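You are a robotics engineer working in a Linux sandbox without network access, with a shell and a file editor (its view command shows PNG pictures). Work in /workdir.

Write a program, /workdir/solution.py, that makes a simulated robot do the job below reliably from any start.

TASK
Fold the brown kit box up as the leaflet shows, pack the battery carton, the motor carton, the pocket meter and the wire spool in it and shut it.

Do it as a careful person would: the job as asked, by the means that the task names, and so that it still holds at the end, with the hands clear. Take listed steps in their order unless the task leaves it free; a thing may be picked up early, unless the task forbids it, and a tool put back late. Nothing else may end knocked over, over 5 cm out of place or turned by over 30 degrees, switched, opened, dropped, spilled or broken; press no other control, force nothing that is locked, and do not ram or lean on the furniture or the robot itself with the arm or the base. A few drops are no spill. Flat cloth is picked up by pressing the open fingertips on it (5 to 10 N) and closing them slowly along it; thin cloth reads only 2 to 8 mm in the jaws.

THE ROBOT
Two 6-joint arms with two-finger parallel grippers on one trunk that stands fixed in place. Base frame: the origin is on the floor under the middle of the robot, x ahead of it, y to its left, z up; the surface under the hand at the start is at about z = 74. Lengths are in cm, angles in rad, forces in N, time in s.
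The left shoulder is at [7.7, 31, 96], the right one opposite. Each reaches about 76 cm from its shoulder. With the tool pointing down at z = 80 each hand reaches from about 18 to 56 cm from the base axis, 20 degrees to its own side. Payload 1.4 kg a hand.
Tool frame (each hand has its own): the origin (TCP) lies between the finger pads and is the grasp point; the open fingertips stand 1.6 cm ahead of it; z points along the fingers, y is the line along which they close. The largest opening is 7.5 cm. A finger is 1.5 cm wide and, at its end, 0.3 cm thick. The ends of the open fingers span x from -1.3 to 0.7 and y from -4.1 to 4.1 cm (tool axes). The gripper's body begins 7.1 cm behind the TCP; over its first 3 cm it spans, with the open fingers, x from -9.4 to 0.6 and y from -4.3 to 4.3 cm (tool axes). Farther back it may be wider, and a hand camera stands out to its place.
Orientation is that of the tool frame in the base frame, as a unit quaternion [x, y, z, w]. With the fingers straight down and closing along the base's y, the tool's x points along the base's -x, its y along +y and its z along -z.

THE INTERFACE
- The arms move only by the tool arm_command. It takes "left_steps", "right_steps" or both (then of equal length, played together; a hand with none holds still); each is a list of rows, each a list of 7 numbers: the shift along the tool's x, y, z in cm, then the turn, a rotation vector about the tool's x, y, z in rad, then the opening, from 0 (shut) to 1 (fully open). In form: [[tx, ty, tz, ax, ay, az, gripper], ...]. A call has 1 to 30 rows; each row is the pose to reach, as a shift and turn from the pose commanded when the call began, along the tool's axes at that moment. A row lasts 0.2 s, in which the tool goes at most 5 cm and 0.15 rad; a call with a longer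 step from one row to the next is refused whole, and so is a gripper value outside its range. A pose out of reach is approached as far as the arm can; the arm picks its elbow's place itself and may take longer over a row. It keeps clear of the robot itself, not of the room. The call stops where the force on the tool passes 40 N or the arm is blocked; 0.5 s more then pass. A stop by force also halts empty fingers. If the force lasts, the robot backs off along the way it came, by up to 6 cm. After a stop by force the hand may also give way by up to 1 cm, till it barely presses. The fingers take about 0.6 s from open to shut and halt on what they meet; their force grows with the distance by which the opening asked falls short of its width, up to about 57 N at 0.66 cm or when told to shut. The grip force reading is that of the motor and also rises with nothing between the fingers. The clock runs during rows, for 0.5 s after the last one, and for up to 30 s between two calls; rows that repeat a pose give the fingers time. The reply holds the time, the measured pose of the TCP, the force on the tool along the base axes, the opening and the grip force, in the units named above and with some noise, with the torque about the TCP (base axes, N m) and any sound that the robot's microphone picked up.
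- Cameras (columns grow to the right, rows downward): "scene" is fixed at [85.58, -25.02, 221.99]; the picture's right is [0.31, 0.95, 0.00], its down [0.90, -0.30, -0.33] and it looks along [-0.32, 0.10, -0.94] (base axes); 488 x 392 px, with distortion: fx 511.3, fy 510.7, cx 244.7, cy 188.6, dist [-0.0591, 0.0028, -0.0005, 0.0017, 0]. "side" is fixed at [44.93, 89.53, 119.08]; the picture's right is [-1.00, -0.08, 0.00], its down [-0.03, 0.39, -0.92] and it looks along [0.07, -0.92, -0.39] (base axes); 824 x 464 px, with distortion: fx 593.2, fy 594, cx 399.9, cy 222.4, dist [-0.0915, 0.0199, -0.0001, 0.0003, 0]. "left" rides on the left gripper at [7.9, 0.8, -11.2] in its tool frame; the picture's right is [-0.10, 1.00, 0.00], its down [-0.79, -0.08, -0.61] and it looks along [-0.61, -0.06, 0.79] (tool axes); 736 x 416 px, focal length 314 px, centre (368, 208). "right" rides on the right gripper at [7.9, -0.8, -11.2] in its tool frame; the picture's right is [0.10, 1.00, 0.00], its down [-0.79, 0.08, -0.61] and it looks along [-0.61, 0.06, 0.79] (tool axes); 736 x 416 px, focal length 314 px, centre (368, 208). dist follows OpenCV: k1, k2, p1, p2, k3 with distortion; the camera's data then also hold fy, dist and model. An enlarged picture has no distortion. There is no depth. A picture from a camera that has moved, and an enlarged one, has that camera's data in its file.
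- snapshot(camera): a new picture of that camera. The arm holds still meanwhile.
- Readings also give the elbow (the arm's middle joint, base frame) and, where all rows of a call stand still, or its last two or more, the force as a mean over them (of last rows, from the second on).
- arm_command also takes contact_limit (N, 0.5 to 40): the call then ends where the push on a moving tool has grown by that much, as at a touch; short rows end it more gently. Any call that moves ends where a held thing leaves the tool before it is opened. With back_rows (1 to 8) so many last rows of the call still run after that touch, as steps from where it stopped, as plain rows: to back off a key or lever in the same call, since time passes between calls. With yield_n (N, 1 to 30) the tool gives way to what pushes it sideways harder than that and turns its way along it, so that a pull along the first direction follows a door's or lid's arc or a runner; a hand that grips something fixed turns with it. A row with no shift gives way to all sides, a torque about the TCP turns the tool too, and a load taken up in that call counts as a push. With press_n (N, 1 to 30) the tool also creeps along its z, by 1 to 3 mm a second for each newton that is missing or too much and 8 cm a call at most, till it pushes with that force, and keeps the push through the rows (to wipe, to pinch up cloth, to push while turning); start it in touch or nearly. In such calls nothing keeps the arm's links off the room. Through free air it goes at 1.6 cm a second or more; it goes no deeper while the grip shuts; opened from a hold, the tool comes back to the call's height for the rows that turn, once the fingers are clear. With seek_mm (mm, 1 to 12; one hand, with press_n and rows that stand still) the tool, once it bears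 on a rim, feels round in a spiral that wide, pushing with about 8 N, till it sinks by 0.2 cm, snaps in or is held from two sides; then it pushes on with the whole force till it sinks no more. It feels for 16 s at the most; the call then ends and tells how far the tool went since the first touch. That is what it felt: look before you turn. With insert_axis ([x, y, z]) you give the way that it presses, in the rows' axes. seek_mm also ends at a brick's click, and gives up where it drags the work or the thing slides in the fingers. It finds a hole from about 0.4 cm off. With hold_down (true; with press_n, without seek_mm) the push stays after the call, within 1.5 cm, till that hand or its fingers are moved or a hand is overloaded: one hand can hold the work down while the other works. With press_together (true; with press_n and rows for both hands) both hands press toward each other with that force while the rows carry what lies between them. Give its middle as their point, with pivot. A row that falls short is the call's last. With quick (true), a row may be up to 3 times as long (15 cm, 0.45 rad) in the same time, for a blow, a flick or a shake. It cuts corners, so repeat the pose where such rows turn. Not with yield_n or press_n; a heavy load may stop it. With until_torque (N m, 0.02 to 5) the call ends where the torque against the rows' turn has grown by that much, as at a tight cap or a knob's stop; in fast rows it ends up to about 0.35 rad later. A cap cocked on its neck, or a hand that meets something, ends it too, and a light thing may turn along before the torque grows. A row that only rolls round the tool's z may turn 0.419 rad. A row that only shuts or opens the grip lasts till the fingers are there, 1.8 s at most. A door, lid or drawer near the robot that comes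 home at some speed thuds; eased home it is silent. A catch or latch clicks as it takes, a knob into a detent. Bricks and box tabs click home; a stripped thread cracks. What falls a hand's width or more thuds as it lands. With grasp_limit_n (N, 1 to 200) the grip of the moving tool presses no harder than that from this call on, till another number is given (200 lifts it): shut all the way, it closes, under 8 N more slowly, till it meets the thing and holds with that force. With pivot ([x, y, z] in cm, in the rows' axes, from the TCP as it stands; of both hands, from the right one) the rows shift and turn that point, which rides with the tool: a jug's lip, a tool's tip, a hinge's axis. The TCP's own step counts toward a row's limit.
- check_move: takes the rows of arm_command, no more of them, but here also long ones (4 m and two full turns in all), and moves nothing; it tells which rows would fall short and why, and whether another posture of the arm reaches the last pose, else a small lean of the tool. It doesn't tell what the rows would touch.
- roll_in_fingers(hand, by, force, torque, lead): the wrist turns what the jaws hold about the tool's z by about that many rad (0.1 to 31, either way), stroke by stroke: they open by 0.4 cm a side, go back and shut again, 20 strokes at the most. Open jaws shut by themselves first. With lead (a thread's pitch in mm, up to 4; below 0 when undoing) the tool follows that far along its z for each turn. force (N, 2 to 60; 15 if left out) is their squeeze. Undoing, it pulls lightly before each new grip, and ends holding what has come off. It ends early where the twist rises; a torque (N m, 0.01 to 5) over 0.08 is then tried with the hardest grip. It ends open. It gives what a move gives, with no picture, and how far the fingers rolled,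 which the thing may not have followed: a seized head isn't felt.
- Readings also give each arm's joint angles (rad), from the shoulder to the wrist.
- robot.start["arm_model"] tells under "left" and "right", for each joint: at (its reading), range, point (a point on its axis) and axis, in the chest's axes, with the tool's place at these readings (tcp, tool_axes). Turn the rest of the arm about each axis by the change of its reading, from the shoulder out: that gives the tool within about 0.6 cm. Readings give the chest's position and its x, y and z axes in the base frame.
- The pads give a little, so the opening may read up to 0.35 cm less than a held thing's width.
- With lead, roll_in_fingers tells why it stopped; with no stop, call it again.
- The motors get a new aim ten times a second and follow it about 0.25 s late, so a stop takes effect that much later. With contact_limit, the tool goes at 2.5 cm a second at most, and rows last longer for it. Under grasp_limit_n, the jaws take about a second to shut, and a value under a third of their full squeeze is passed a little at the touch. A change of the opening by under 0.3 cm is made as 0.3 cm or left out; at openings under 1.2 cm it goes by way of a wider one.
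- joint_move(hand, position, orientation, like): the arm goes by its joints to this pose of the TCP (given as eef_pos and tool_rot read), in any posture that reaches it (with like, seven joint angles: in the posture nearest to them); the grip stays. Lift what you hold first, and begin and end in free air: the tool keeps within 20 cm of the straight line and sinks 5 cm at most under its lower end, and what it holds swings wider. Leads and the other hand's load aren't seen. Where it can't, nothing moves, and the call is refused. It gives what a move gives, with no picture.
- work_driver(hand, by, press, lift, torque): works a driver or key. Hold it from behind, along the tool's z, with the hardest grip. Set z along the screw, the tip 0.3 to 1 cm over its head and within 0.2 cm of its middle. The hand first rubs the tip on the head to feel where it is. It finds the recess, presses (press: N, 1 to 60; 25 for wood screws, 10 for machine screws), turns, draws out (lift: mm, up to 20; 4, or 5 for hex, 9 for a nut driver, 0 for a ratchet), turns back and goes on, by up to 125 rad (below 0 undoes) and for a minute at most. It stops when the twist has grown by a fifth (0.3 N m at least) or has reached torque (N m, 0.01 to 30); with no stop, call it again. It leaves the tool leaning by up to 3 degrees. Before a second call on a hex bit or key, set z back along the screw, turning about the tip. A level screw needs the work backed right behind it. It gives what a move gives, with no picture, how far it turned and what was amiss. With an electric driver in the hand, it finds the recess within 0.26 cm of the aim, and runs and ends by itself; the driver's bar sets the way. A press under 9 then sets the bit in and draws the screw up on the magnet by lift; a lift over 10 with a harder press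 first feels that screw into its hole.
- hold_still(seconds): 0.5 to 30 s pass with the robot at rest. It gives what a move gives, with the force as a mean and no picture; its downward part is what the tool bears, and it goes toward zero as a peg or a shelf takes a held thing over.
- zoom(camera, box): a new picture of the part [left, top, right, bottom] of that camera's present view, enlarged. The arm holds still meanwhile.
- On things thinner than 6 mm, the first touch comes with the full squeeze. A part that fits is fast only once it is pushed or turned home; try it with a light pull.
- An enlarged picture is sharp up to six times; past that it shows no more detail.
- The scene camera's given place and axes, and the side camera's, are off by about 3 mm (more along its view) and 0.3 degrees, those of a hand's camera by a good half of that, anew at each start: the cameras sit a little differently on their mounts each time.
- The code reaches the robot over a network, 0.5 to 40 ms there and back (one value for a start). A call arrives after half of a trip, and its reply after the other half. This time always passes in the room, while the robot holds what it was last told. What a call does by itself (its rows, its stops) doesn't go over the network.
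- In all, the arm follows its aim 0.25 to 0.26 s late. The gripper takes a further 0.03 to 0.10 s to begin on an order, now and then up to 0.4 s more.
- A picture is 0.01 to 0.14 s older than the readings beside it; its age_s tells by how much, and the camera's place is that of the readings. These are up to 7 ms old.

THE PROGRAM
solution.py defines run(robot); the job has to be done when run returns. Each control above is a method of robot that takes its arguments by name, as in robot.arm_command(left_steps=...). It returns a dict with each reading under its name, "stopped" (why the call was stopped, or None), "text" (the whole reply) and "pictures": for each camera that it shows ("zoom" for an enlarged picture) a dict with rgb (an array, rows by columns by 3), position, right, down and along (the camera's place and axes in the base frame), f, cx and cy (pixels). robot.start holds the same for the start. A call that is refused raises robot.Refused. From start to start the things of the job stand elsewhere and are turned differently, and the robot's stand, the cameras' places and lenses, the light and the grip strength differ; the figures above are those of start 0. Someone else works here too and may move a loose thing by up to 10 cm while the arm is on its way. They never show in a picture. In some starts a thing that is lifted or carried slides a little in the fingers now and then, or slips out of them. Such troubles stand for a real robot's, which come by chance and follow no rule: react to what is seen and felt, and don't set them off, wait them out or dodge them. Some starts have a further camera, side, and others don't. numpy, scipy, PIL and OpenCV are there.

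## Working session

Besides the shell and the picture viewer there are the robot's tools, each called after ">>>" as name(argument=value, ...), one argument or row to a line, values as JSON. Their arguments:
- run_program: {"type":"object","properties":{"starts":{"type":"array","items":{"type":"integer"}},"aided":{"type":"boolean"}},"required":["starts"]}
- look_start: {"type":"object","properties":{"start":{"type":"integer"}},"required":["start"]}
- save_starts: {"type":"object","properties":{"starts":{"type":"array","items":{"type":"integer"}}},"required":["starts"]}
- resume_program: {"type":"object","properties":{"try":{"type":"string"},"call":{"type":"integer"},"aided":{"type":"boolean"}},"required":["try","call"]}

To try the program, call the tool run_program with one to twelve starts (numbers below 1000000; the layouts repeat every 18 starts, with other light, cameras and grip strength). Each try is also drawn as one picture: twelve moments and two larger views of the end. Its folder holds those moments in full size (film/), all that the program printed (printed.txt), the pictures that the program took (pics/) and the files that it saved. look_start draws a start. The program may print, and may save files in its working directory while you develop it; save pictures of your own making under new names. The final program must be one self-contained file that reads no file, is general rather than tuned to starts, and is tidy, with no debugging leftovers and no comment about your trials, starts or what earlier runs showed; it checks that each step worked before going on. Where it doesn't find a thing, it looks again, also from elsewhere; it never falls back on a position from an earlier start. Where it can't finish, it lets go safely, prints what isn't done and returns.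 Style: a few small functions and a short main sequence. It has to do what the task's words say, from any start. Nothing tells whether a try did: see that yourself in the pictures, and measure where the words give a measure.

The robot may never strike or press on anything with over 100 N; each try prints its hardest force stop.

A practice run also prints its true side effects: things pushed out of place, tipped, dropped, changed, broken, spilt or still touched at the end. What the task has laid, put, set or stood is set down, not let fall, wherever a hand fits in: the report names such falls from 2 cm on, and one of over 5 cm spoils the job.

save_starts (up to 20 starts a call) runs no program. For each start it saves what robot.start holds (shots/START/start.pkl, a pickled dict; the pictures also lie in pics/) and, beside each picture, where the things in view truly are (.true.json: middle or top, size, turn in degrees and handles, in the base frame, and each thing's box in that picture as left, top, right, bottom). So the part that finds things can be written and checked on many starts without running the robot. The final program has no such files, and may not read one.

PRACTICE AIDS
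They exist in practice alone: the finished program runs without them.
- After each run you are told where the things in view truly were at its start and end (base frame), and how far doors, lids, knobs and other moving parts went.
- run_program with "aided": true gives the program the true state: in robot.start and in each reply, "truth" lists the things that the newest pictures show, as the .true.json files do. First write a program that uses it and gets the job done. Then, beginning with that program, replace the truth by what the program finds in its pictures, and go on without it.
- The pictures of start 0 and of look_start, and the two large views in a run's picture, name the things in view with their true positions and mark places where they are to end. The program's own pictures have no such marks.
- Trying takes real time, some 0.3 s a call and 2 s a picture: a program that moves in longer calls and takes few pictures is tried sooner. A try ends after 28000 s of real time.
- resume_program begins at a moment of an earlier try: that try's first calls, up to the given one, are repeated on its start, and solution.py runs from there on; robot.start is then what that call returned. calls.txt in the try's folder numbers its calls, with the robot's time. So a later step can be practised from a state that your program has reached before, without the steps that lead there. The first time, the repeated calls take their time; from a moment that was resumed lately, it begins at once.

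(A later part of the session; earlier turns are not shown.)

View /workdir/runs/093_start21/film.png

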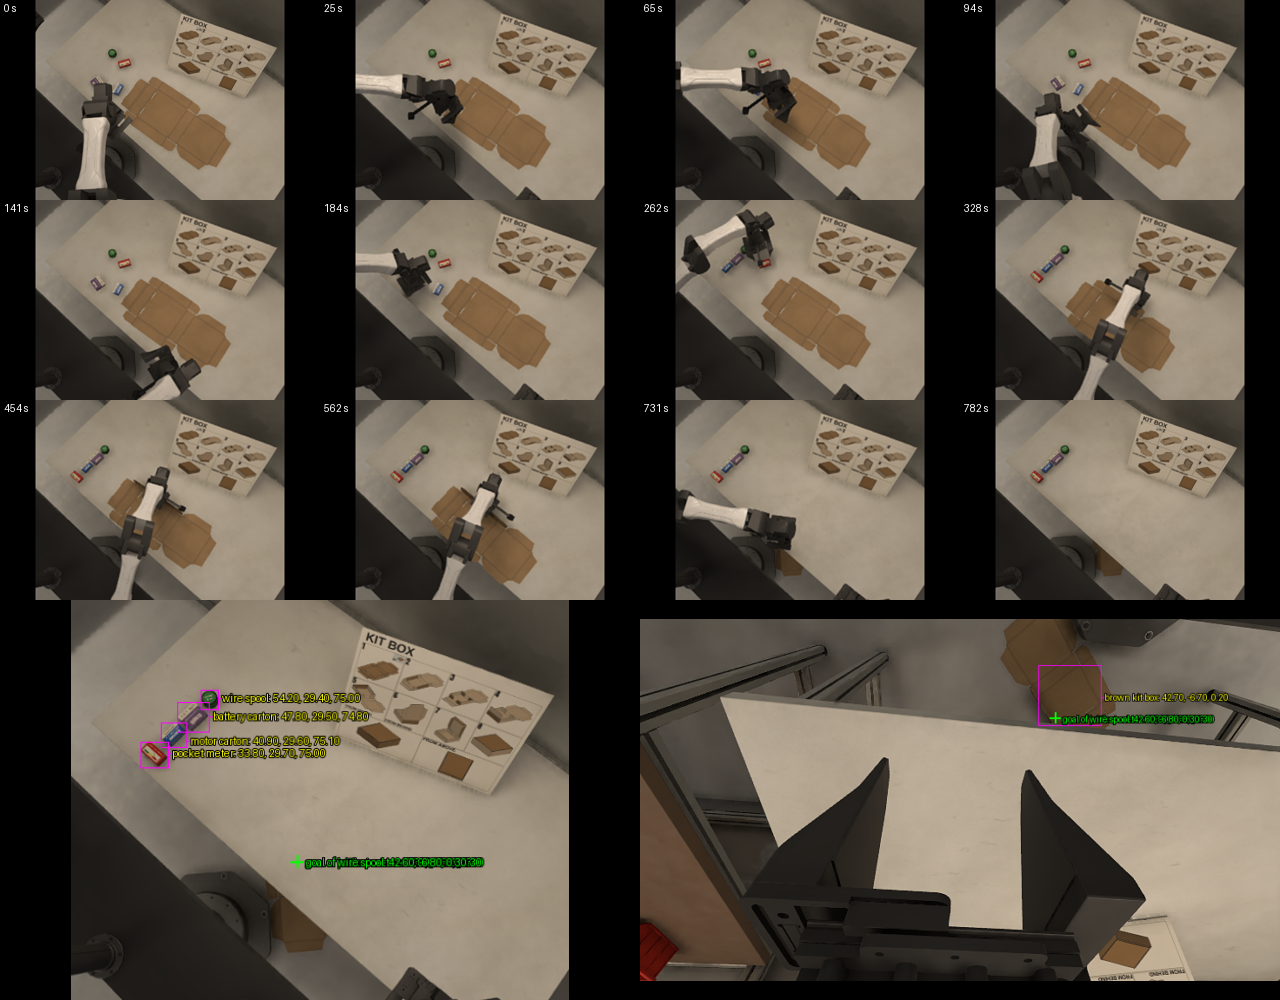

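```bash
cd /workdir; wc -l src/*; cat src/a_core.py
```

```text
  404 src/a_core.py
  179 src/b_see.py
  106 src/c_cal.py
  230 src/d_items.py
  312 src/e_fold.py
  219 src/f_lid.py
   39 src/g_main.py
 1489 total
"""Fold the kit box as the leaflet shows, pack the four things in it and shut it.

Lengths are in cm, forces in N, moments in N cm and angles in degrees. Goals are given in a frame
that stands on the table. The box's frame has its origin in the middle of the floor, y toward the
front wall and x toward the side that is far from the robot.
"""
from contextlib import suppress
from dataclasses import dataclass, field, replace

import cv2
import numpy as np
from scipy.optimize import least_squares
from scipy.spatial.transform import Rotation

DEG = np.pi / 180
X, Y, Z = np.eye(3)
TABLE_Z = 74.0
DOWN = np.diag([-1.0, 1.0, -1.0])                   # fingers straight down, closing along y
TIP = (0.1, 0.0, 1.8)                               # between the fingertips, in the tool's frame
OPEN = 7.5
BLOCKED = 9.2                                       # a command much farther than this from the hand counts as blocked
JOINTS = [0, 1, 3, 4, 5, 6]
STIFFNESS = np.array([80, 80, 80, 10, 10, 10.0])    # of the joints, N m per rad
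HULL = np.array([(0, 4, 1.8), (0, -4, 1.8), (-9.4, 4.3, -7), (-9.4, -4.3, -7), (0.6, 4.3, -7),
                 (0.6, -4.3, -7), (10, 0, -11), (-7.5, 0, -17), (-4.4, 0, -20)])
PARK = {'left': (25, 51, 20), 'right': (25, -52, 20)}


class Trouble(Exception):
    """A step did not come out as it should."""


class GivenUp(Exception):
    """A step went wrong time after time."""


# ---------------------------------------------------------------- geometry

def turn(axis, degrees=1 / DEG):
    return cv2.Rodrigues(np.asarray(axis, float) * degrees * DEG)[0]


def rx(degrees):
    return turn(X, degrees)


def ry(degrees):
    return turn(Y, degrees)


def rz(degrees):
    return turn(Z, degrees)


def rotvec(R):
    return Rotation.from_matrix(R).as_rotvec()


def sin(degrees):
    return np.sin(degrees * DEG)


def cos(degrees):
    return np.cos(degrees * DEG)


def bearing(across, along):
    return np.arctan2(across, along) / DEG


def length(v):
    return np.linalg.norm(v, axis=-1)


class Frame:
    """A place and heading on the table."""

    def __init__(self, x, y, yaw):
        self.x, self.y, self.yaw = x, y, yaw
        self.origin, self.R = np.array([x, y, TABLE_Z]), rz(yaw)

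    def world(self, p):
        return self.origin + np.asarray(p, float) @ self.R.T

    def local(self, p):
        return (p - self.origin) @ self.R

    def shifted(self, x, y, yaw=0):
        return Frame(*self.world((x, y, 0))[:2], self.yaw + yaw)

    def near(self, other, distance, degrees):
        return length(self.origin - other.origin) < distance and abs(self.yaw - other.yaw) < degrees


TABLE = Frame(0, 0, 0)


@dataclass
class Goal:
    """The tool's point `point` stands at `p`; there it exerts the force F and the moment M."""
    p: np.ndarray
    R: np.ndarray
    gap: float = 0.0
    F: np.ndarray = field(default=(0, 0, 0))
    M: np.ndarray = field(default=(0, 0, 0))
    point: np.ndarray = field(default=TIP)

    def __post_init__(self):
        self.p, self.F, self.M, self.point = (np.array(v, float) for v in (self.p, self.F, self.M, self.point))

    def but(self, **changes):
        return replace(self, **changes)

    def by(self, *shift, **changes):
        return replace(self, p=self.p + shift, **changes)

    def slack(self, **changes):
        return replace(self, F=(0, 0, 0), M=(0, 0, 0), **changes)

    def above(self, z):
        return self.slack(p=(*self.p[:2], max(z, self.p[2])))

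    def about(self, point):
        """The same goal, told for another point of the tool."""
        d = self.R @ (point - self.point)
        return replace(self, p=self.p + d, M=self.M - np.cross(d, self.F), point=point)

    def moved(self, R, shift):
        return replace(self, p=R @ self.p + shift, R=R @ self.R, F=R @ self.F, M=R @ self.M)


# ---------------------------------------------------------------- arms

class Arm:
    """Kinematics of one arm, with the errors that the calibration finds."""

    def __init__(self, hand, start):
        model, chest = start['arm_model'][hand], np.array(start['chest position'])
        self.zero, self.limits = np.array(model['at'])[JOINTS], np.array(model['range'])[JOINTS]
        self.points, self.axes = np.array(model['point'])[JOINTS] + chest, np.array(model['axis'])[JOINTS]
        self.axes /= length(self.axes)[:, None]
        self.tcp = np.array(model['tcp']) + chest
        self.tool = Rotation.from_matrix(np.array(model['tool_axes']).T).as_matrix()
        self.errors = np.zeros((4, 6))      # joint offsets, sag, the stand's pose, the camera's mount
        self.q = self.sent = self.zero      # the goal's joint angles, and those last commanded
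        self.trim = np.zeros(6)             # added to the command against the joints' friction
        self.goal = Goal(self.tcp, self.tool, OPEN, point=(0, 0, 0))
        self.taken_at = np.inf              # the height at which the jaws last took hold

    def nominal(self, q):
        """The TCP's place and axes as they would be read, and the joints' axes and places."""
        R, t, axes, points = np.eye(3), np.zeros(3), [], []
        for axis, point, angle in zip(self.axes, self.points, q - self.zero):
            axes.append(R @ axis)
            points.append(R @ point + t)
            Q = turn(axis * angle)
            R, t = R @ Q, t + R @ (point - Q @ point)
        return R @ self.tcp + t, R @ self.tool, np.array(axes), np.array(points)

    def weight(self, q):
        """Rough torque of the arm's own weight on each joint."""
        p, R, axes, points = self.nominal(q)
        centres = [*(points[1:4] + points[2:5]) / 2, p + R @ (-4.4, 0, -10)]
        torque = np.zeros(6)
        for centre, kg, n in zip(centres, (1.47, 0.98, 0.5, 1.0), (2, 3, 4, 6)):
            d = centre - points[:n]
            torque[:n] += 0.0981 * kg * (axes[:n, 1] * d[:, 0] - axes[:n, 0] * d[:, 1])
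        return torque

    def actual(self, q):
        """Like `nominal`, but where the hand truly is."""
        offset, sag, stand, _ = self.errors
        p, R, axes, points = self.nominal(q + DEG * (offset + sag * self.weight(q) * (1, .1, .1, 1, 1, 1)))
        Q = turn(stand[:3], 1)
        return self.points[0] + Q @ (p - self.points[0]) + stand[3:] / 2, Q @ R, axes, points

    def solve(self, goal, q, margin=0.02):
        """Joint angles near q for a goal in the base frame, or None."""
        for _ in range(40):
            p, R, axes, points = self.actual(q)
            error = np.r_[goal.p - goal.R @ goal.point - p, 20 * rotvec(goal.R @ R.T)]
            if length(error) < 0.01:
                break
            J = np.vstack([np.cross(axes, p - points).T, 20 * axes.T])
            step = np.linalg.solve(J.T @ J + 0.5 * np.eye(6), J.T @ error)
            q = np.clip(q + step * min(1, 0.4 / abs(step).max()), *(self.limits + (margin, -margin)).T)
        return q if length(error) < 0.3 else None

    def posture(self, goal, margin=0.02, elbow=0.45):
        """Joint angles for a goal that may be far from the present pose, or None."""
        for roll in (0, 1.5, -1.5):
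            q = self.solve(goal, np.array([0, 0.7, 1.4, 0.9, 1.57, roll]), margin)
            if q is not None and q[2] > elbow:
                return q
        return None

    def command(self, q, goal):
        """Joint angles to command so that the soft joints exert the goal's force and moment."""
        p, _, axes, points = self.actual(q)
        push = (np.cross(axes, goal.p - points) @ goal.F + axes @ goal.M) / 100 / STIFFNESS
        return q + self.trim + push * min(1, BLOCKED / (length(self.actual(q + push)[0] - p) + 1e-9))

    def hull(self, q):
        p, R = self.actual(q)[:2]
        return p + HULL @ R.T

    def rows(self, path):
        """Rows of arm_command for a list of (joint angles, gap)."""
        p0, R0 = self.nominal(self.sent)[:2]
        poses = [(*self.nominal(step[:6])[:2], step[6]) for step in path]
        self.sent = path[-1][:6]
        return [np.r_[(p - p0) @ R0, rotvec(R0.T @ R), np.clip(gap / OPEN, 0, 1)].tolist() for p, R, gap in poses]

    def rows_needed(self, q0, q1, cm=4.6, rad=0.14):
        (p0, R0), (p1, R1) = self.nominal(q0[:6])[:2], self.nominal(q1[:6])[:2]
        return int(np.ceil(max(1, length(p1 - p0) / cm, length(rotvec(R0.T @ R1)) / rad)))


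class Bot:
    """Moves the hands to goals in `frame` and takes pictures."""

    def __init__(self, robot):
        self.robot, self.reading, self.heard = robot, robot.start, ''
        self.arms = {hand: Arm(hand, robot.start) for hand in ('left', 'right')}
        self.frame = self.box = TABLE
        self.scene_error = np.eye(3), np.zeros(3)
        self.items, self.walls_up, self.lid = {}, False, None

    def joints(self, hand):
        return np.array(self.reading[hand + '_joint angles'])[JOINTS]

    def gap(self, hand):
        return self.reading[hand + '_finger_gap']

    def goal(self, hand):
        """The hand's last goal, in the present frame."""
        return self.arms[hand].goal.moved(self.frame.R.T, self.frame.local(0))

    def where(self, hand, point=None):
        """Where a point of the tool (by default the last goal's) truly is, in the present frame."""
        p, R = self.arms[hand].actual(self.joints(hand))[:2]
        return self.frame.local(p + R @ (self.arms[hand].goal.point if point is None else point))

    def to_world(self, goal):
        return goal.moved(self.frame.R, self.frame.origin)

    def reaches(self, hand, *goals, margin=0.06, elbow=0.55):
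        return all(self.arms[hand].posture(self.to_world(goal), margin, elbow) is not None for goal in goals)

    def line(self, hand, goals, speed, spin):
        """(joint angles, goal) for every 0.2 s of a straight way through the goals."""
        arm = self.arms[hand]
        a, q, path = arm.goal, arm.q, []
        for b in map(self.to_world, goals if isinstance(goals, list) else [goals]):
            a = a.about(b.point)
            twist = rotvec(a.R.T @ b.R)
            n = max(1, length(b.p - a.p) * 5 / speed, length(twist) * 5 / spin / DEG, length(b.F - a.F) / 4)
            for t in np.linspace(0, 1, int(np.ceil(n)) + 1)[1:]:
                mix = {k: (1 - t) * getattr(a, k) + t * getattr(b, k) for k in ('p', 'gap', 'F', 'M')}
                goal = b.but(R=a.R @ turn(twist * t), **mix)
                q = arm.solve(goal, q)
                if q is None:
                    raise Trouble(f'the {hand} hand cannot reach {goal.p.round(1)}')
                path.append((q, goal))
            a = b
        return path

    def move(self, hand, goals, other=None, speed=15, spin=35, hold=0, grip=None):
        """Move a hand straight through its goals, and with it the other hand through `other`."""
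        paths = {hand: self.line(hand, goals, speed, spin)}
        if other is not None:
            paths[opposite(hand)] = self.line(opposite(hand), other, speed, spin)
        n = max(map(len, paths.values()))
        self.play({h: [path[min(len(path), -(-k * len(path) // n)) - 1] for k in range(1, n + hold + 1)]
                   for h, path in paths.items()}, grip)
        return self.gap(hand)

    def take(self, hand, goals, what, thickness=(0.1, 0.6), grip=200, hold=3, speed=15):
        """Shut the jaws along the goals, and check that they hold something of the right thickness."""
        self.move(hand, goals, speed=speed, hold=hold, grip=grip)
        self.arms[hand].taken_at = self.goal(hand).about(np.array(TIP)).p[2]
        self.check(hand, what, thickness)

    def check(self, hand, what, thickness=(0.1, 0.6)):
        if not thickness[0] < self.gap(hand) < thickness[1]:
            raise Trouble(f'{what} is not in the jaws')

    def play(self, paths, grip=None):
        steps = {h: [np.r_[self.arms[h].sent, self.arms[h].goal.gap]] for h in paths}
        for stage in zip(*paths.values()):
            ends = {h: np.r_[self.arms[h].command(q, goal), goal.gap] for h, (q, goal) in zip(paths, stage)}
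            n = max(self.arms[h].rows_needed(steps[h][-1], ends[h]) for h in paths)
            for h in paths:
                steps[h] += list(np.linspace(steps[h][-1], ends[h], n + 1)[1:])
        for h in paths:
            self.arms[h].q, self.arms[h].goal = paths[h][-1]
        for row in range(1, len(steps[h]), 30):
            rows = {h + '_steps': self.arms[h].rows(steps[h][row:row + 30]) for h in paths}
            self.reading = self.robot.arm_command(**rows, **({'grasp_limit_n': grip} if grip else {}))
            self.heard += ''.join(line for line in self.reading['text'].split('\n') if 'heard' in line)
            if self.reading['stopped'] or 'out of reach' in self.reading['text']:
                return self.halted(paths, grip)

    def halted(self, paths, grip):
        """After a stop the command is where the hand stands. Card that slips off a pad is no cause to give up."""
        stop = self.reading['stopped'] or 'a pose was out of reach'
        for h in paths:
            arm = self.arms[h]
            arm.q = arm.sent = self.joints(h)
            arm.goal = Goal(*arm.actual(arm.q)[:2], arm.goal.gap, point=(0, 0, 0))
        if 'left the tool' not in stop:
            raise Trouble(stop)
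        behind = sum(length(np.array([q for q, _ in path]) - self.arms[h].q) for h, path in paths.items())
        self.play({h: path[behind.argmin():] + path[-1:] for h, path in paths.items()}, grip)

    def swing(self, hand, goal, floor=0):
        """Go to a goal through free air by the joints, with the fingertips not below `floor`."""
        arm, goal = self.arms[hand], self.to_world(goal)
        start, end = arm.goal.about(goal.point), arm.posture(goal)
        if end is None:
            raise Trouble(f'the {hand} hand cannot reach {goal.p.round(1)}')
        arm.trim, path = np.zeros(6), []
        for t in (1 - cos(np.linspace(0, 180, arm.rows_needed(arm.q, end, 2.8, 0.095) + 1)[1:])) / 2:
            q = arm.q + t * (end - arm.q)
            p, R = arm.actual(q)[:2]
            step = Goal(p + R @ goal.point, R, start.gap + t * (goal.gap - start.gap), point=goal.point)
            lifted = arm.solve(step.above(TABLE_Z + floor), q)
            path.append((q if lifted is None else lifted, step))
        self.play({hand: path + [(end, goal)]})

    def overhead(self, hand, goal, z):
        """The goal raised to the height z, and drawn in toward the shoulder if the arm needs that."""
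        inward = (self.frame.local(self.arms[hand].points[0]) - goal.p) * (1, 1, 0)
        for cm in (0, 1, 2, 3, 5, 8):
            raised = goal.above(z).by(*cm * inward / length(inward))
            if self.reaches(hand, raised, margin=0.03):
                return raised
        return goal.above(z)

    def rise(self, hand, z):
        here = self.goal(hand).about(np.array(TIP))
        if here.p[2] < z - 0.3:
            self.move(hand, [here.slack(), self.overhead(hand, here, z)])

    def hop(self, hand, goal, z=8):
        """Go up to the height z, over and down to the goal."""
        self.rise(hand, z)
        self.swing(hand, self.overhead(hand, goal, z), z)
        if goal.p[2] < z:
            self.move(hand, goal)

    def settle(self, hand, within=0.2):
        """Take out what the joints' friction leaves between a free hand and its goal."""
        arm = self.arms[hand]
        for _ in range(2):
            if length(self.where(hand) - self.goal(hand).p) < within:
                break
            arm.trim = np.clip(arm.trim + 0.8 * (arm.q - self.joints(hand)), -0.04, 0.04)
            self.move(hand, self.goal(hand))

    def park(self, *hands):
        frame, self.frame = self.frame, TABLE
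        for hand in hands or self.arms:
            if length(self.goal(hand).about(np.array(TIP)).p - PARK[hand]) > 1:
                self.rise(hand, 9)
                self.swing(hand, Goal(PARK[hand], DOWN, self.arms[hand].goal.gap), 9)
        self.frame = frame

    def let_go(self, hand):
        """Set down what the hand holds, open it, draw it back along its fingers and park it."""
        here = self.goal(hand).about(np.array(TIP)).slack()
        if here.gap == 0 and self.gap(hand) > 0.1:
            here.p[2] = min(here.p[2], self.arms[hand].taken_at)
        free = here.but(gap=min(OPEN, self.gap(hand) + 1.5))
        for goals in ([here], [free, free], [free.by(*-4 * free.R[:, 2])]):
            with suppress(Trouble):
                self.move(hand, goals, speed=6)
        for _ in range(3):
            with suppress(Trouble):
                self.park(hand)

    def wait(self, seconds):
        self.reading = self.robot.hold_still(seconds=seconds)

    def hand_picture(self, hand):
        self.wait(1)
        picture = self.robot.snapshot(camera=hand)['pictures'][hand]
        return hand_camera(self.arms[hand], self.joints(hand), picture)

    def scene_picture(self, centre, radius):
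        """An enlarged picture from above of the table round `centre`."""
        camera = self.robot.start['pictures']['scene']
        height, width = camera['rgb'].shape[:2]
        half = min(radius * camera['f'] / ((centre - camera['position']) @ camera['along']), height / 2 - 1)
        half = np.array([half * width / height, half])
        middle = np.clip(project(camera, centre), half, (width, height) - half)
        box = np.r_[middle - half, middle + half].astype(int).tolist()
        return moved_camera(self.robot.zoom(camera='scene', box=box)['pictures']['zoom'], *self.scene_error)


def opposite(hand):
    return 'left' if hand == 'right' else 'right'
```

```bash
cd /workdir; cat src/e_fold.py
```

```text
# ---------------------------------------------------------------- making room

def choose_workplace(bot):
    """Where the box is folded: where both hands reach, as far out as what stands behind it allows."""
    find_items(bot, SIZES)
    room = bare_table(bot)
    swept = np.array([(x, y, 0) for y in range(-36, 21, 2) for x in np.arange(10, 14.1 if y < -14 else 18.1)])
    for x in range(39, 34, -1):
        bot.workplace = Frame(x, -8, 0)
        points = bot.workplace.world(swept)
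        blank = (abs(bot.box.local(points)[:, :2] - (0, -8)) < (15.5, 29.5)).all(1)
        if (room(points)[~blank] > 0.3).all():
            break


def in_the_way(bot, item, shelf):
    """Does the item lie where the folding needs room, across the shelf places, or too far off for an upright grip?"""
    x, y, _ = bot.workplace.local(item.corners()).T
    if any(length(place.origin - item.frame.origin) < 1.5 for place in shelf) and y.min() > 34:
        return False
    return (((abs(x) < 19) & (y < 34)).any() or any(item.distance(place.origin) < 4 for place in shelf)
            or not plan_move(bot, item, [bot.workplace.shifted(0, 8)], 20, 7))


def clear_table(bot):
    """Line up what is in the way to the left of the workplace, the nearest thing first."""
    shelf = [Frame(x, bot.workplace.y + 38, 0) for x in (55, 48, 41, 34)]
    for _ in range(12):
        find_items(bot, SIZES)
        todo = [item for item in bot.items.values() if in_the_way(bot, item, shelf)]
        if not todo:
            return
        todo.sort(key=lambda item: length(item.frame.origin - bot.arms['left'].points[0]))
        move_one(bot, [item.name for item in todo], shelf, 50, 3)
    raise Trouble('the table could not be cleared')


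def look(bot, edges):
    bot.park()
    return find_box(bot, edges)


def slide_box(bot, shift, yaw=0):
    """Shift and turn the box with two fingertips on its floor."""
    start = Goal((-3, -4, 0.3), DOWN, OPEN)
    end = start.moved(rz(yaw), shift)
    pull = 3 * (end.p - start.p) / length(end.p - start.p) - 8 * Z
    bot.hop('right', start.by(0, 0, 1), 6.5)
    bot.move('right', [start.but(F=-8 * Z), start.but(F=pull), end.but(F=pull)], speed=4, spin=10, hold=1)
    bot.move('right', end.but(p=(*bot.where('right')[:2], 0.3), F=-2 * Z))


def look_at_workplace(bot, edges):
    """Find the box, and slide it back if it has left the workplace."""
    for _ in range(4):
        box = look(bot, edges)
        if box.near(bot.workplace, 2.5, 7):
            return
        slide_box(bot, box.local(bot.workplace.origin), bot.workplace.yaw - box.yaw)
    raise Trouble('the box could not be slid back to the workplace')


def bring_within_reach(bot):
    """Slide the blank toward the workplace till its far side can be folded."""
    for _ in range(8):
        box = look(bot, FLAT)
        beyond = box.world([(x, y, 0) for x in (16, 18) for y in range(-14, 7, 2)])
        shift = box.local(bot.workplace.origin)
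        if far_side(bot) and (length(shift) < 1.5 or (bare_table(bot)(beyond) > 0.3).all()):
            return
        slide_box(bot, shift * min(1.15, 10 / length(shift)))
    raise Trouble('the blank could not be slid within reach')


# ---------------------------------------------------------------- the side walls

LEANING = {'left': rx(-33) @ rz(-90) @ DOWN, 'right': rx(33) @ rz(90) @ DOWN}      # closing along x


@dataclass
class Astride:
    """The right hand astride a side wall: one fingertip on the crease, the other under the wall's edge."""
    sx: int             # 1 for the far wall, -1 for the near one
    y: float
    yaw: float
    lean: float         # along the crease, for each degree of rolling

    def __call__(self, roll, span, press, moment=0, gap=None, inset=0, tilt=None):
        tilt = 5 + self.lean * max(0, roll - 10) if tilt is None else tilt
        axis, upright = -self.sx * Y, rz(self.yaw) @ DOWN
        return Goal((self.sx * (8.85 - inset), self.y, 0.28), turn(axis, roll) @ upright @ ry(-tilt),
                    span if gap is None else gap, press * (np.clip(roll / 200, 0, 0.15) * X - Z), moment * axis,
                    (0.4, -self.sx * upright[0, 1] * span / 2, 1.8))


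def far_side(bot):
    """A way to take the far side wall where the blank lies, or None."""
    for jaws in (Astride(1, y, yaw, 0.1) for y in (-4, -6) for yaw in (90, -90)):
        if bot.reaches('right', jaws(-3, 7, 0, inset=1.3), jaws(0, 3, 0).by(0, 0, 6), jaws(45, 4, 0), margin=0.1):
            return jaws
    return None


def pinch_side(bot, jaws, roll, grip):
    """Pinch a side wall that lies about flat between its crease and its edge, and roll it up."""
    h, width = 'right', 4.5
    bot.move(h, jaws(-2, 7, 0, inset=1.3).by(0, 0, 0.8))
    bot.move(h, [jaws(-2, 7, 2, -7, inset=1.3), jaws(-2, 7, 16, -56, inset=1.3)], speed=4)
    bot.move(h, [jaws(-2.5, span, 16, -8 * span, inset=span / 2 - 2.2) for span in np.linspace(6.6, 4.6, 6)], hold=1, grip=30)
    bot.move(h, [jaws(-2.5, width, 26, -35), jaws(-2.5, width, 26, -25, 3.5)], hold=3, grip=grip)
    span = bot.move(h, [jaws(9, width, 26, 18, 3.5), jaws(20, width, 24, 28, 3.5)], spin=14)
    if span > 4 and roll > 20:
        span = bot.move(h, jaws(roll, width, 20, 40, 3.5), spin=23)
    if span > 4:
        bot.wait(3)
    bot.move(h, [jaws(roll, span, 10), jaws(roll, 5.4, 8), jaws(0, 5.4, 8)])
    return span > 4


def raise_side(bot, jaws):
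    """Card springs back, so a side wall comes up stroke by stroke, till the jaws shut on it upright."""
    h = 'right'
    bot.hop(h, jaws(8, 7, 0, inset=1.3).by(0, 0, 1.5), 7)
    for roll, grips in ((20, (12, 15, 10)), (35, (17, 14))):
        if not any(pinch_side(bot, jaws, roll, grip) for grip in grips):
            break
    for _ in range(4):
        span = bot.move(h, [jaws(0, 5.4, 22), jaws(0, 4, 22, 0, 0)], hold=6, grip=20)
        if span < 2.9:
            break
        span = bot.move(h, [jaws(25, span, 18, 20, 0), jaws(45, span, 14, 25, 0)], spin=23)
        bot.wait(3)
        bot.move(h, [jaws(45, span, 10), jaws(45, 5.4, 8), jaws(0, 5.4, 8)])
    tilt = 5 + 25 * jaws.lean
    bot.move(h, [jaws(0, span, 10, 0, span + 1), jaws(0, span + 1, 10, tilt=tilt)])
    bot.take(h, [jaws(0, span + 1, 16, tilt=tilt), jaws(0, 0.3, 16, 30, 0, tilt=tilt)], 'a side wall')
    bot.move(h, jaws(35, 0.3, 12, 50, 0, tilt=tilt), spin=23)
    bot.wait(3)
    bot.move(h, jaws(0, 0.3, 8, 15, 0, tilt=tilt))


def leave_side(bot, jaws):
    here = bot.goal('right').slack(gap=1.5)
    bot.move('right', [here, here.by(0, 0, 0.5), jaws(5, 3, 0, tilt=15 + 13 * jaws.lean).by(0, 0, 5.5)])


def fold_far_side(bot):
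    """Fold the far side up and, holding it, set the blank square at the workplace."""
    bring_within_reach(bot)
    jaws = far_side(bot)
    raise_side(bot, jaws)
    held = jaws(-12, 0.3, 0, 0, 0).by(0, 0, 0.3)
    bot.move('right', held)
    bot.frame = bot.box = bot.workplace
    bot.move('right', held, speed=8, spin=15)
    bot.settle('right')
    bot.move('right', held.by(0, 0, -0.3))
    leave_side(bot, jaws)


def fold_near_side(bot):
    look_at_workplace(bot, ENDS)
    jaws = Astride(-1, 6, 90, 0.85)
    raise_side(bot, jaws)
    leave_side(bot, jaws)


def crease_near_side(bot):
    """Push the near side over onto the floor, so that it springs back to upright."""
    def over(angle, share=1.0, gap=1.6):
        angles, c, s = (90, 110, 130, 140, 148, 157), -cos(angle), sin(angle)
        x = min(4.8 * c + 0.14 * s - 1.6, (2.9 * c - 0.14) / s)
        z = 2.9 if angle < 128 else min(2.9, (x * s + 0.14) / c)
        F = np.interp(angle, angles, (1.5, 3.5, 5, 7, 7, 7)) * X - np.interp(angle, angles, (0, 0.5, 2, 10, 17, 23)) * Z
        return Goal((x - 7.85, -3.5, z + 0.14), LEANING['right'], gap, share * F, point=(0.3, 0, 1.8))
    hold = Goal((3.5, 4, 0.3), rx(-40) @ rz(-90) @ DOWN, 3.75, point=(0.4, 0, 1.8))
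    look_at_workplace(bot, ENDS)
    bot.hop('right', over(90, 0, 4).by(-1.3, 0, 0), 6.5)
    bot.hop('left', hold.by(0, 0, 1))
    bot.move('left', [hold.but(F=-2 * Z), hold.but(F=-16 * Z)], speed=4)
    for angles in ((90, 100, 110, 120, 130), (140,), (148,), (157,)):
        bot.move('right', [over(angle) for angle in angles], speed=4)
    bot.wait(4)
    bot.move('right', [over(140, 0.5, 2), over(120, 0.3, 3), over(95, 0, 3), over(95, 0, 3).by(0, 0, 3.5)], speed=5)
    bot.move('left', [hold, hold.by(0, 3, 8)])


# ---------------------------------------------------------------- the ears

def fold_ear(bot, sx, sy):
    """One hand holds the side wall while the other sweeps its ear round, well past square."""
    hand, top = ('left', 138) if sy > 0 else ('right', 150)
    holder = opposite(hand)
    hold = Goal((sx * 8.7, -sy * 4.5, 0.3), ry(sx * 3) @ LEANING[holder], 4.5, point=(0.4, 0, 1.8))

    def sweep(angle, off=0.7, force=2):
        ear, back = np.array([-sx * sin(angle), sy * cos(angle), 0]), np.array([sx * cos(angle), sy * sin(angle), 0])
        return Goal((sx * 8.8, sy * 8.8, 2.4) + 4.2 * ear + off * back, LEANING[hand], 0, -force * back)
    look_at_workplace(bot, ENDS)
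    bot.hop(holder, hold.by(sx * 0.6, 0, 0.6), 6.5)
    bot.take(holder, [hold.but(gap=0), hold.but(gap=0, F=-10 * Z)], 'a side wall', hold=2, speed=3)
    bot.hop(hand, sweep(-30, 2, 0), 6.5)
    bot.move(hand, [sweep(angle) for angle in np.linspace(-27, top, 19)], speed=6)
    bot.wait(3)
    bot.move(hand, [sweep(angle, 1, 0) for angle in np.linspace(top - 20, 72, 4)] + [sweep(68, 1.2, 0).by(0, 0, 4.5)], speed=8)
    bot.move(holder, [hold, hold.by(sx * 0.5, 0, 6)])


def fold_ears(bot):
    for sy in (-1, 1):
        for sx in (1, -1):
            attempt(bot, fold_ear, sx, sy)


# ---------------------------------------------------------------- the front wall

FRONT_HINGE = np.array([0, 9.15, 0.14])


def up(angle):
    """The direction that rises from y by that angle."""
    return np.array([0, cos(angle), sin(angle)])


def on_front(wall, top, inner, way, off=0.14):
    """The point `way` along the inner wall, for these angles of the wall and of the two strips beyond it."""
    return FRONT_HINGE + 4.82 * up(wall) + 0.69 * up(wall + top) + way * up(wall + inner) + off * up(wall + inner - 90)


def front_jaws(tip, rise, gap, F=0 * X, moment=0):
    """The left hand at the front wall, with its outer fingertip at `tip` and its fingers rising outward."""
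    return Goal(tip + X, rx(rise - 90) @ DOWN, gap, F, moment * X, (0.1, gap / 2, 1.8))


def get_under_front(bot):
    """Lift the blank by its near wall and slide the left hand's fingers under its front end."""
    wall = Goal((-8.75, 2, 2.3), ry(-3) @ LEANING['right'], 3, point=(0.2, 0, 1.8))
    under = front_jaws(np.array([0, 17.6, 0.3]), 32, 0)
    bot.hop('left', under.by(0, 5, 0.8))
    bot.hop('right', wall, 7)
    bot.take('right', wall.but(gap=0), 'the near wall', grip=25)
    bot.move('right', wall.by(0, 0, 2.8, gap=0), speed=5, hold=1)
    bot.check('right', 'the near wall')
    bot.move('left', [under.by(0, 3, 0.3), under.but(F=-Z)], speed=5)
    bot.check('right', 'the near wall')
    bot.move('right', wall.by(0, 0, 0.7, gap=0), speed=4)
    bot.move('right', wall.by(0, 0, 0.7), hold=1)


def hold_far_side(bot):
    """One finger of the right hand holds the floor down, the other keeps the far wall upright."""
    R = ry(-2) @ rx(43) @ rz(90) @ DOWN

    def hold(gap, press):
        return Goal((3.7, 0, 0.3), R, gap, -press * Z, point=(0.4, -np.sign(R[0, 1]) * gap / 2, 1.8))
    bot.hop('right', hold(OPEN, 0).by(0, 0, 1))
    bot.move('right', [hold(OPEN, 2), hold(OPEN, 18)], speed=4)
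    bot.move('right', [hold(gap, 18) for gap in (7, 6.5, 6, 5.5, 5.1)], hold=2, grip=200)
    return hold(5.1, 18)


def roll_front_over(bot, hold):
    """Raise the front wall with the lower finger, then bend the inner wall over the ears with the upper one."""
    def raising(angle):
        gap, inner = np.interp(angle, (20, 70), (0, 4.4)), np.interp(angle, (0, 15), (0, 10))
        F = np.interp(angle, (0, 10), (1, 4)) * up(angle + inner + 90)
        return front_jaws(on_front(angle, inner / 2, inner, 3, 0.2) - gap * up(122), 32, gap, F, np.cross(gap * up(122), F)[0])

    def bending(inner):
        lead, tip = on_front(90, min(inner - 10, 95), inner, 3.3), np.array([0, 9.33, 4.3])
        tip[2] = min(tip[2], lead[2])
        rise = bearing(*(lead - tip)[:0:-1]) % 360 - 90
        F, z = 9 * up(inner + 180), 4.3 if rise < 89 else 4.8
        back = max(0, (36 - np.cross(lead - FRONT_HINGE, F)[0]) / (z - 0.14))
        return front_jaws(tip, rise, length(lead - tip), F - back * Y, np.cross(lead - tip, F)[0] + back * (z - tip[2]))

    def lowering(z, gap, press, moment):
        return front_jaws(np.array([0, 9.4, z]), 90, gap, -press * Z - 2 * Y, moment + press * gap / 2)
    stages = [[raising(angle + more) for more in (-20, -10, 0)] for angle in (30, 60, 90)]
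    stages += [[bending(inner - 10), bending(inner)] for inner in range(35, 136, 20)]
    stages += [[lowering(2, 3.6, 12, 12)], [lowering(1, 3.9, 18, 12)] + [lowering(0.3, 3.9, 18, 12)] * 3,
               [lowering(0.3, 3, 6, 8), lowering(0.4, 2.3, 2, 4)]]
    for goals in stages:
        bot.move('left', goals, hold.but(F=hold.F - goals[-1].F[1] / 2 * Y), speed=4, spin=23)
    shut = lowering(0.45, 1, 0, 0).but(gap=0)
    thickness = bot.move('left', shut, hold=4, grip=200)
    bot.move('left', shut.but(F=-2 * Y - 2 * Z), hold=6, grip=10)
    bot.move('left', Goal((1, 8.5, 1), DOWN, 3.75), grip=200)
    bot.move('left', [Goal((1, 8.5, 8), DOWN, 3.75), Goal((1, 13.5, 8), DOWN, 3.75)], hold.slack(gap=6))
    if not 0.6 < thickness < 1.3:
        raise Trouble('the inner wall did not fold down')


def lock_front(bot):
    """Press on the front wall's top till its tabs click into the floor."""
    look_at_workplace(bot, LID)
    for x in (0, 4.7, -4.7):
        top = Goal((x, 8.6, 5.1), rz(-90) @ DOWN)
        bot.hop('left', top.by(0, 0, 1), 7)
        for press in (10, 20, 27):
            bot.move('left', top.but(F=-press * Z), speed=3, hold=2)
        bot.move('left', [top, top.by(0, 0, 2)])
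        if bot.heard.count('click') >= 2:
            bot.walls_up = True
            return
    raise Trouble('the tabs did not click')


def fold_front(bot):
    look_at_workplace(bot, ENDS)
    get_under_front(bot)
    roll_front_over(bot, hold_far_side(bot))
```

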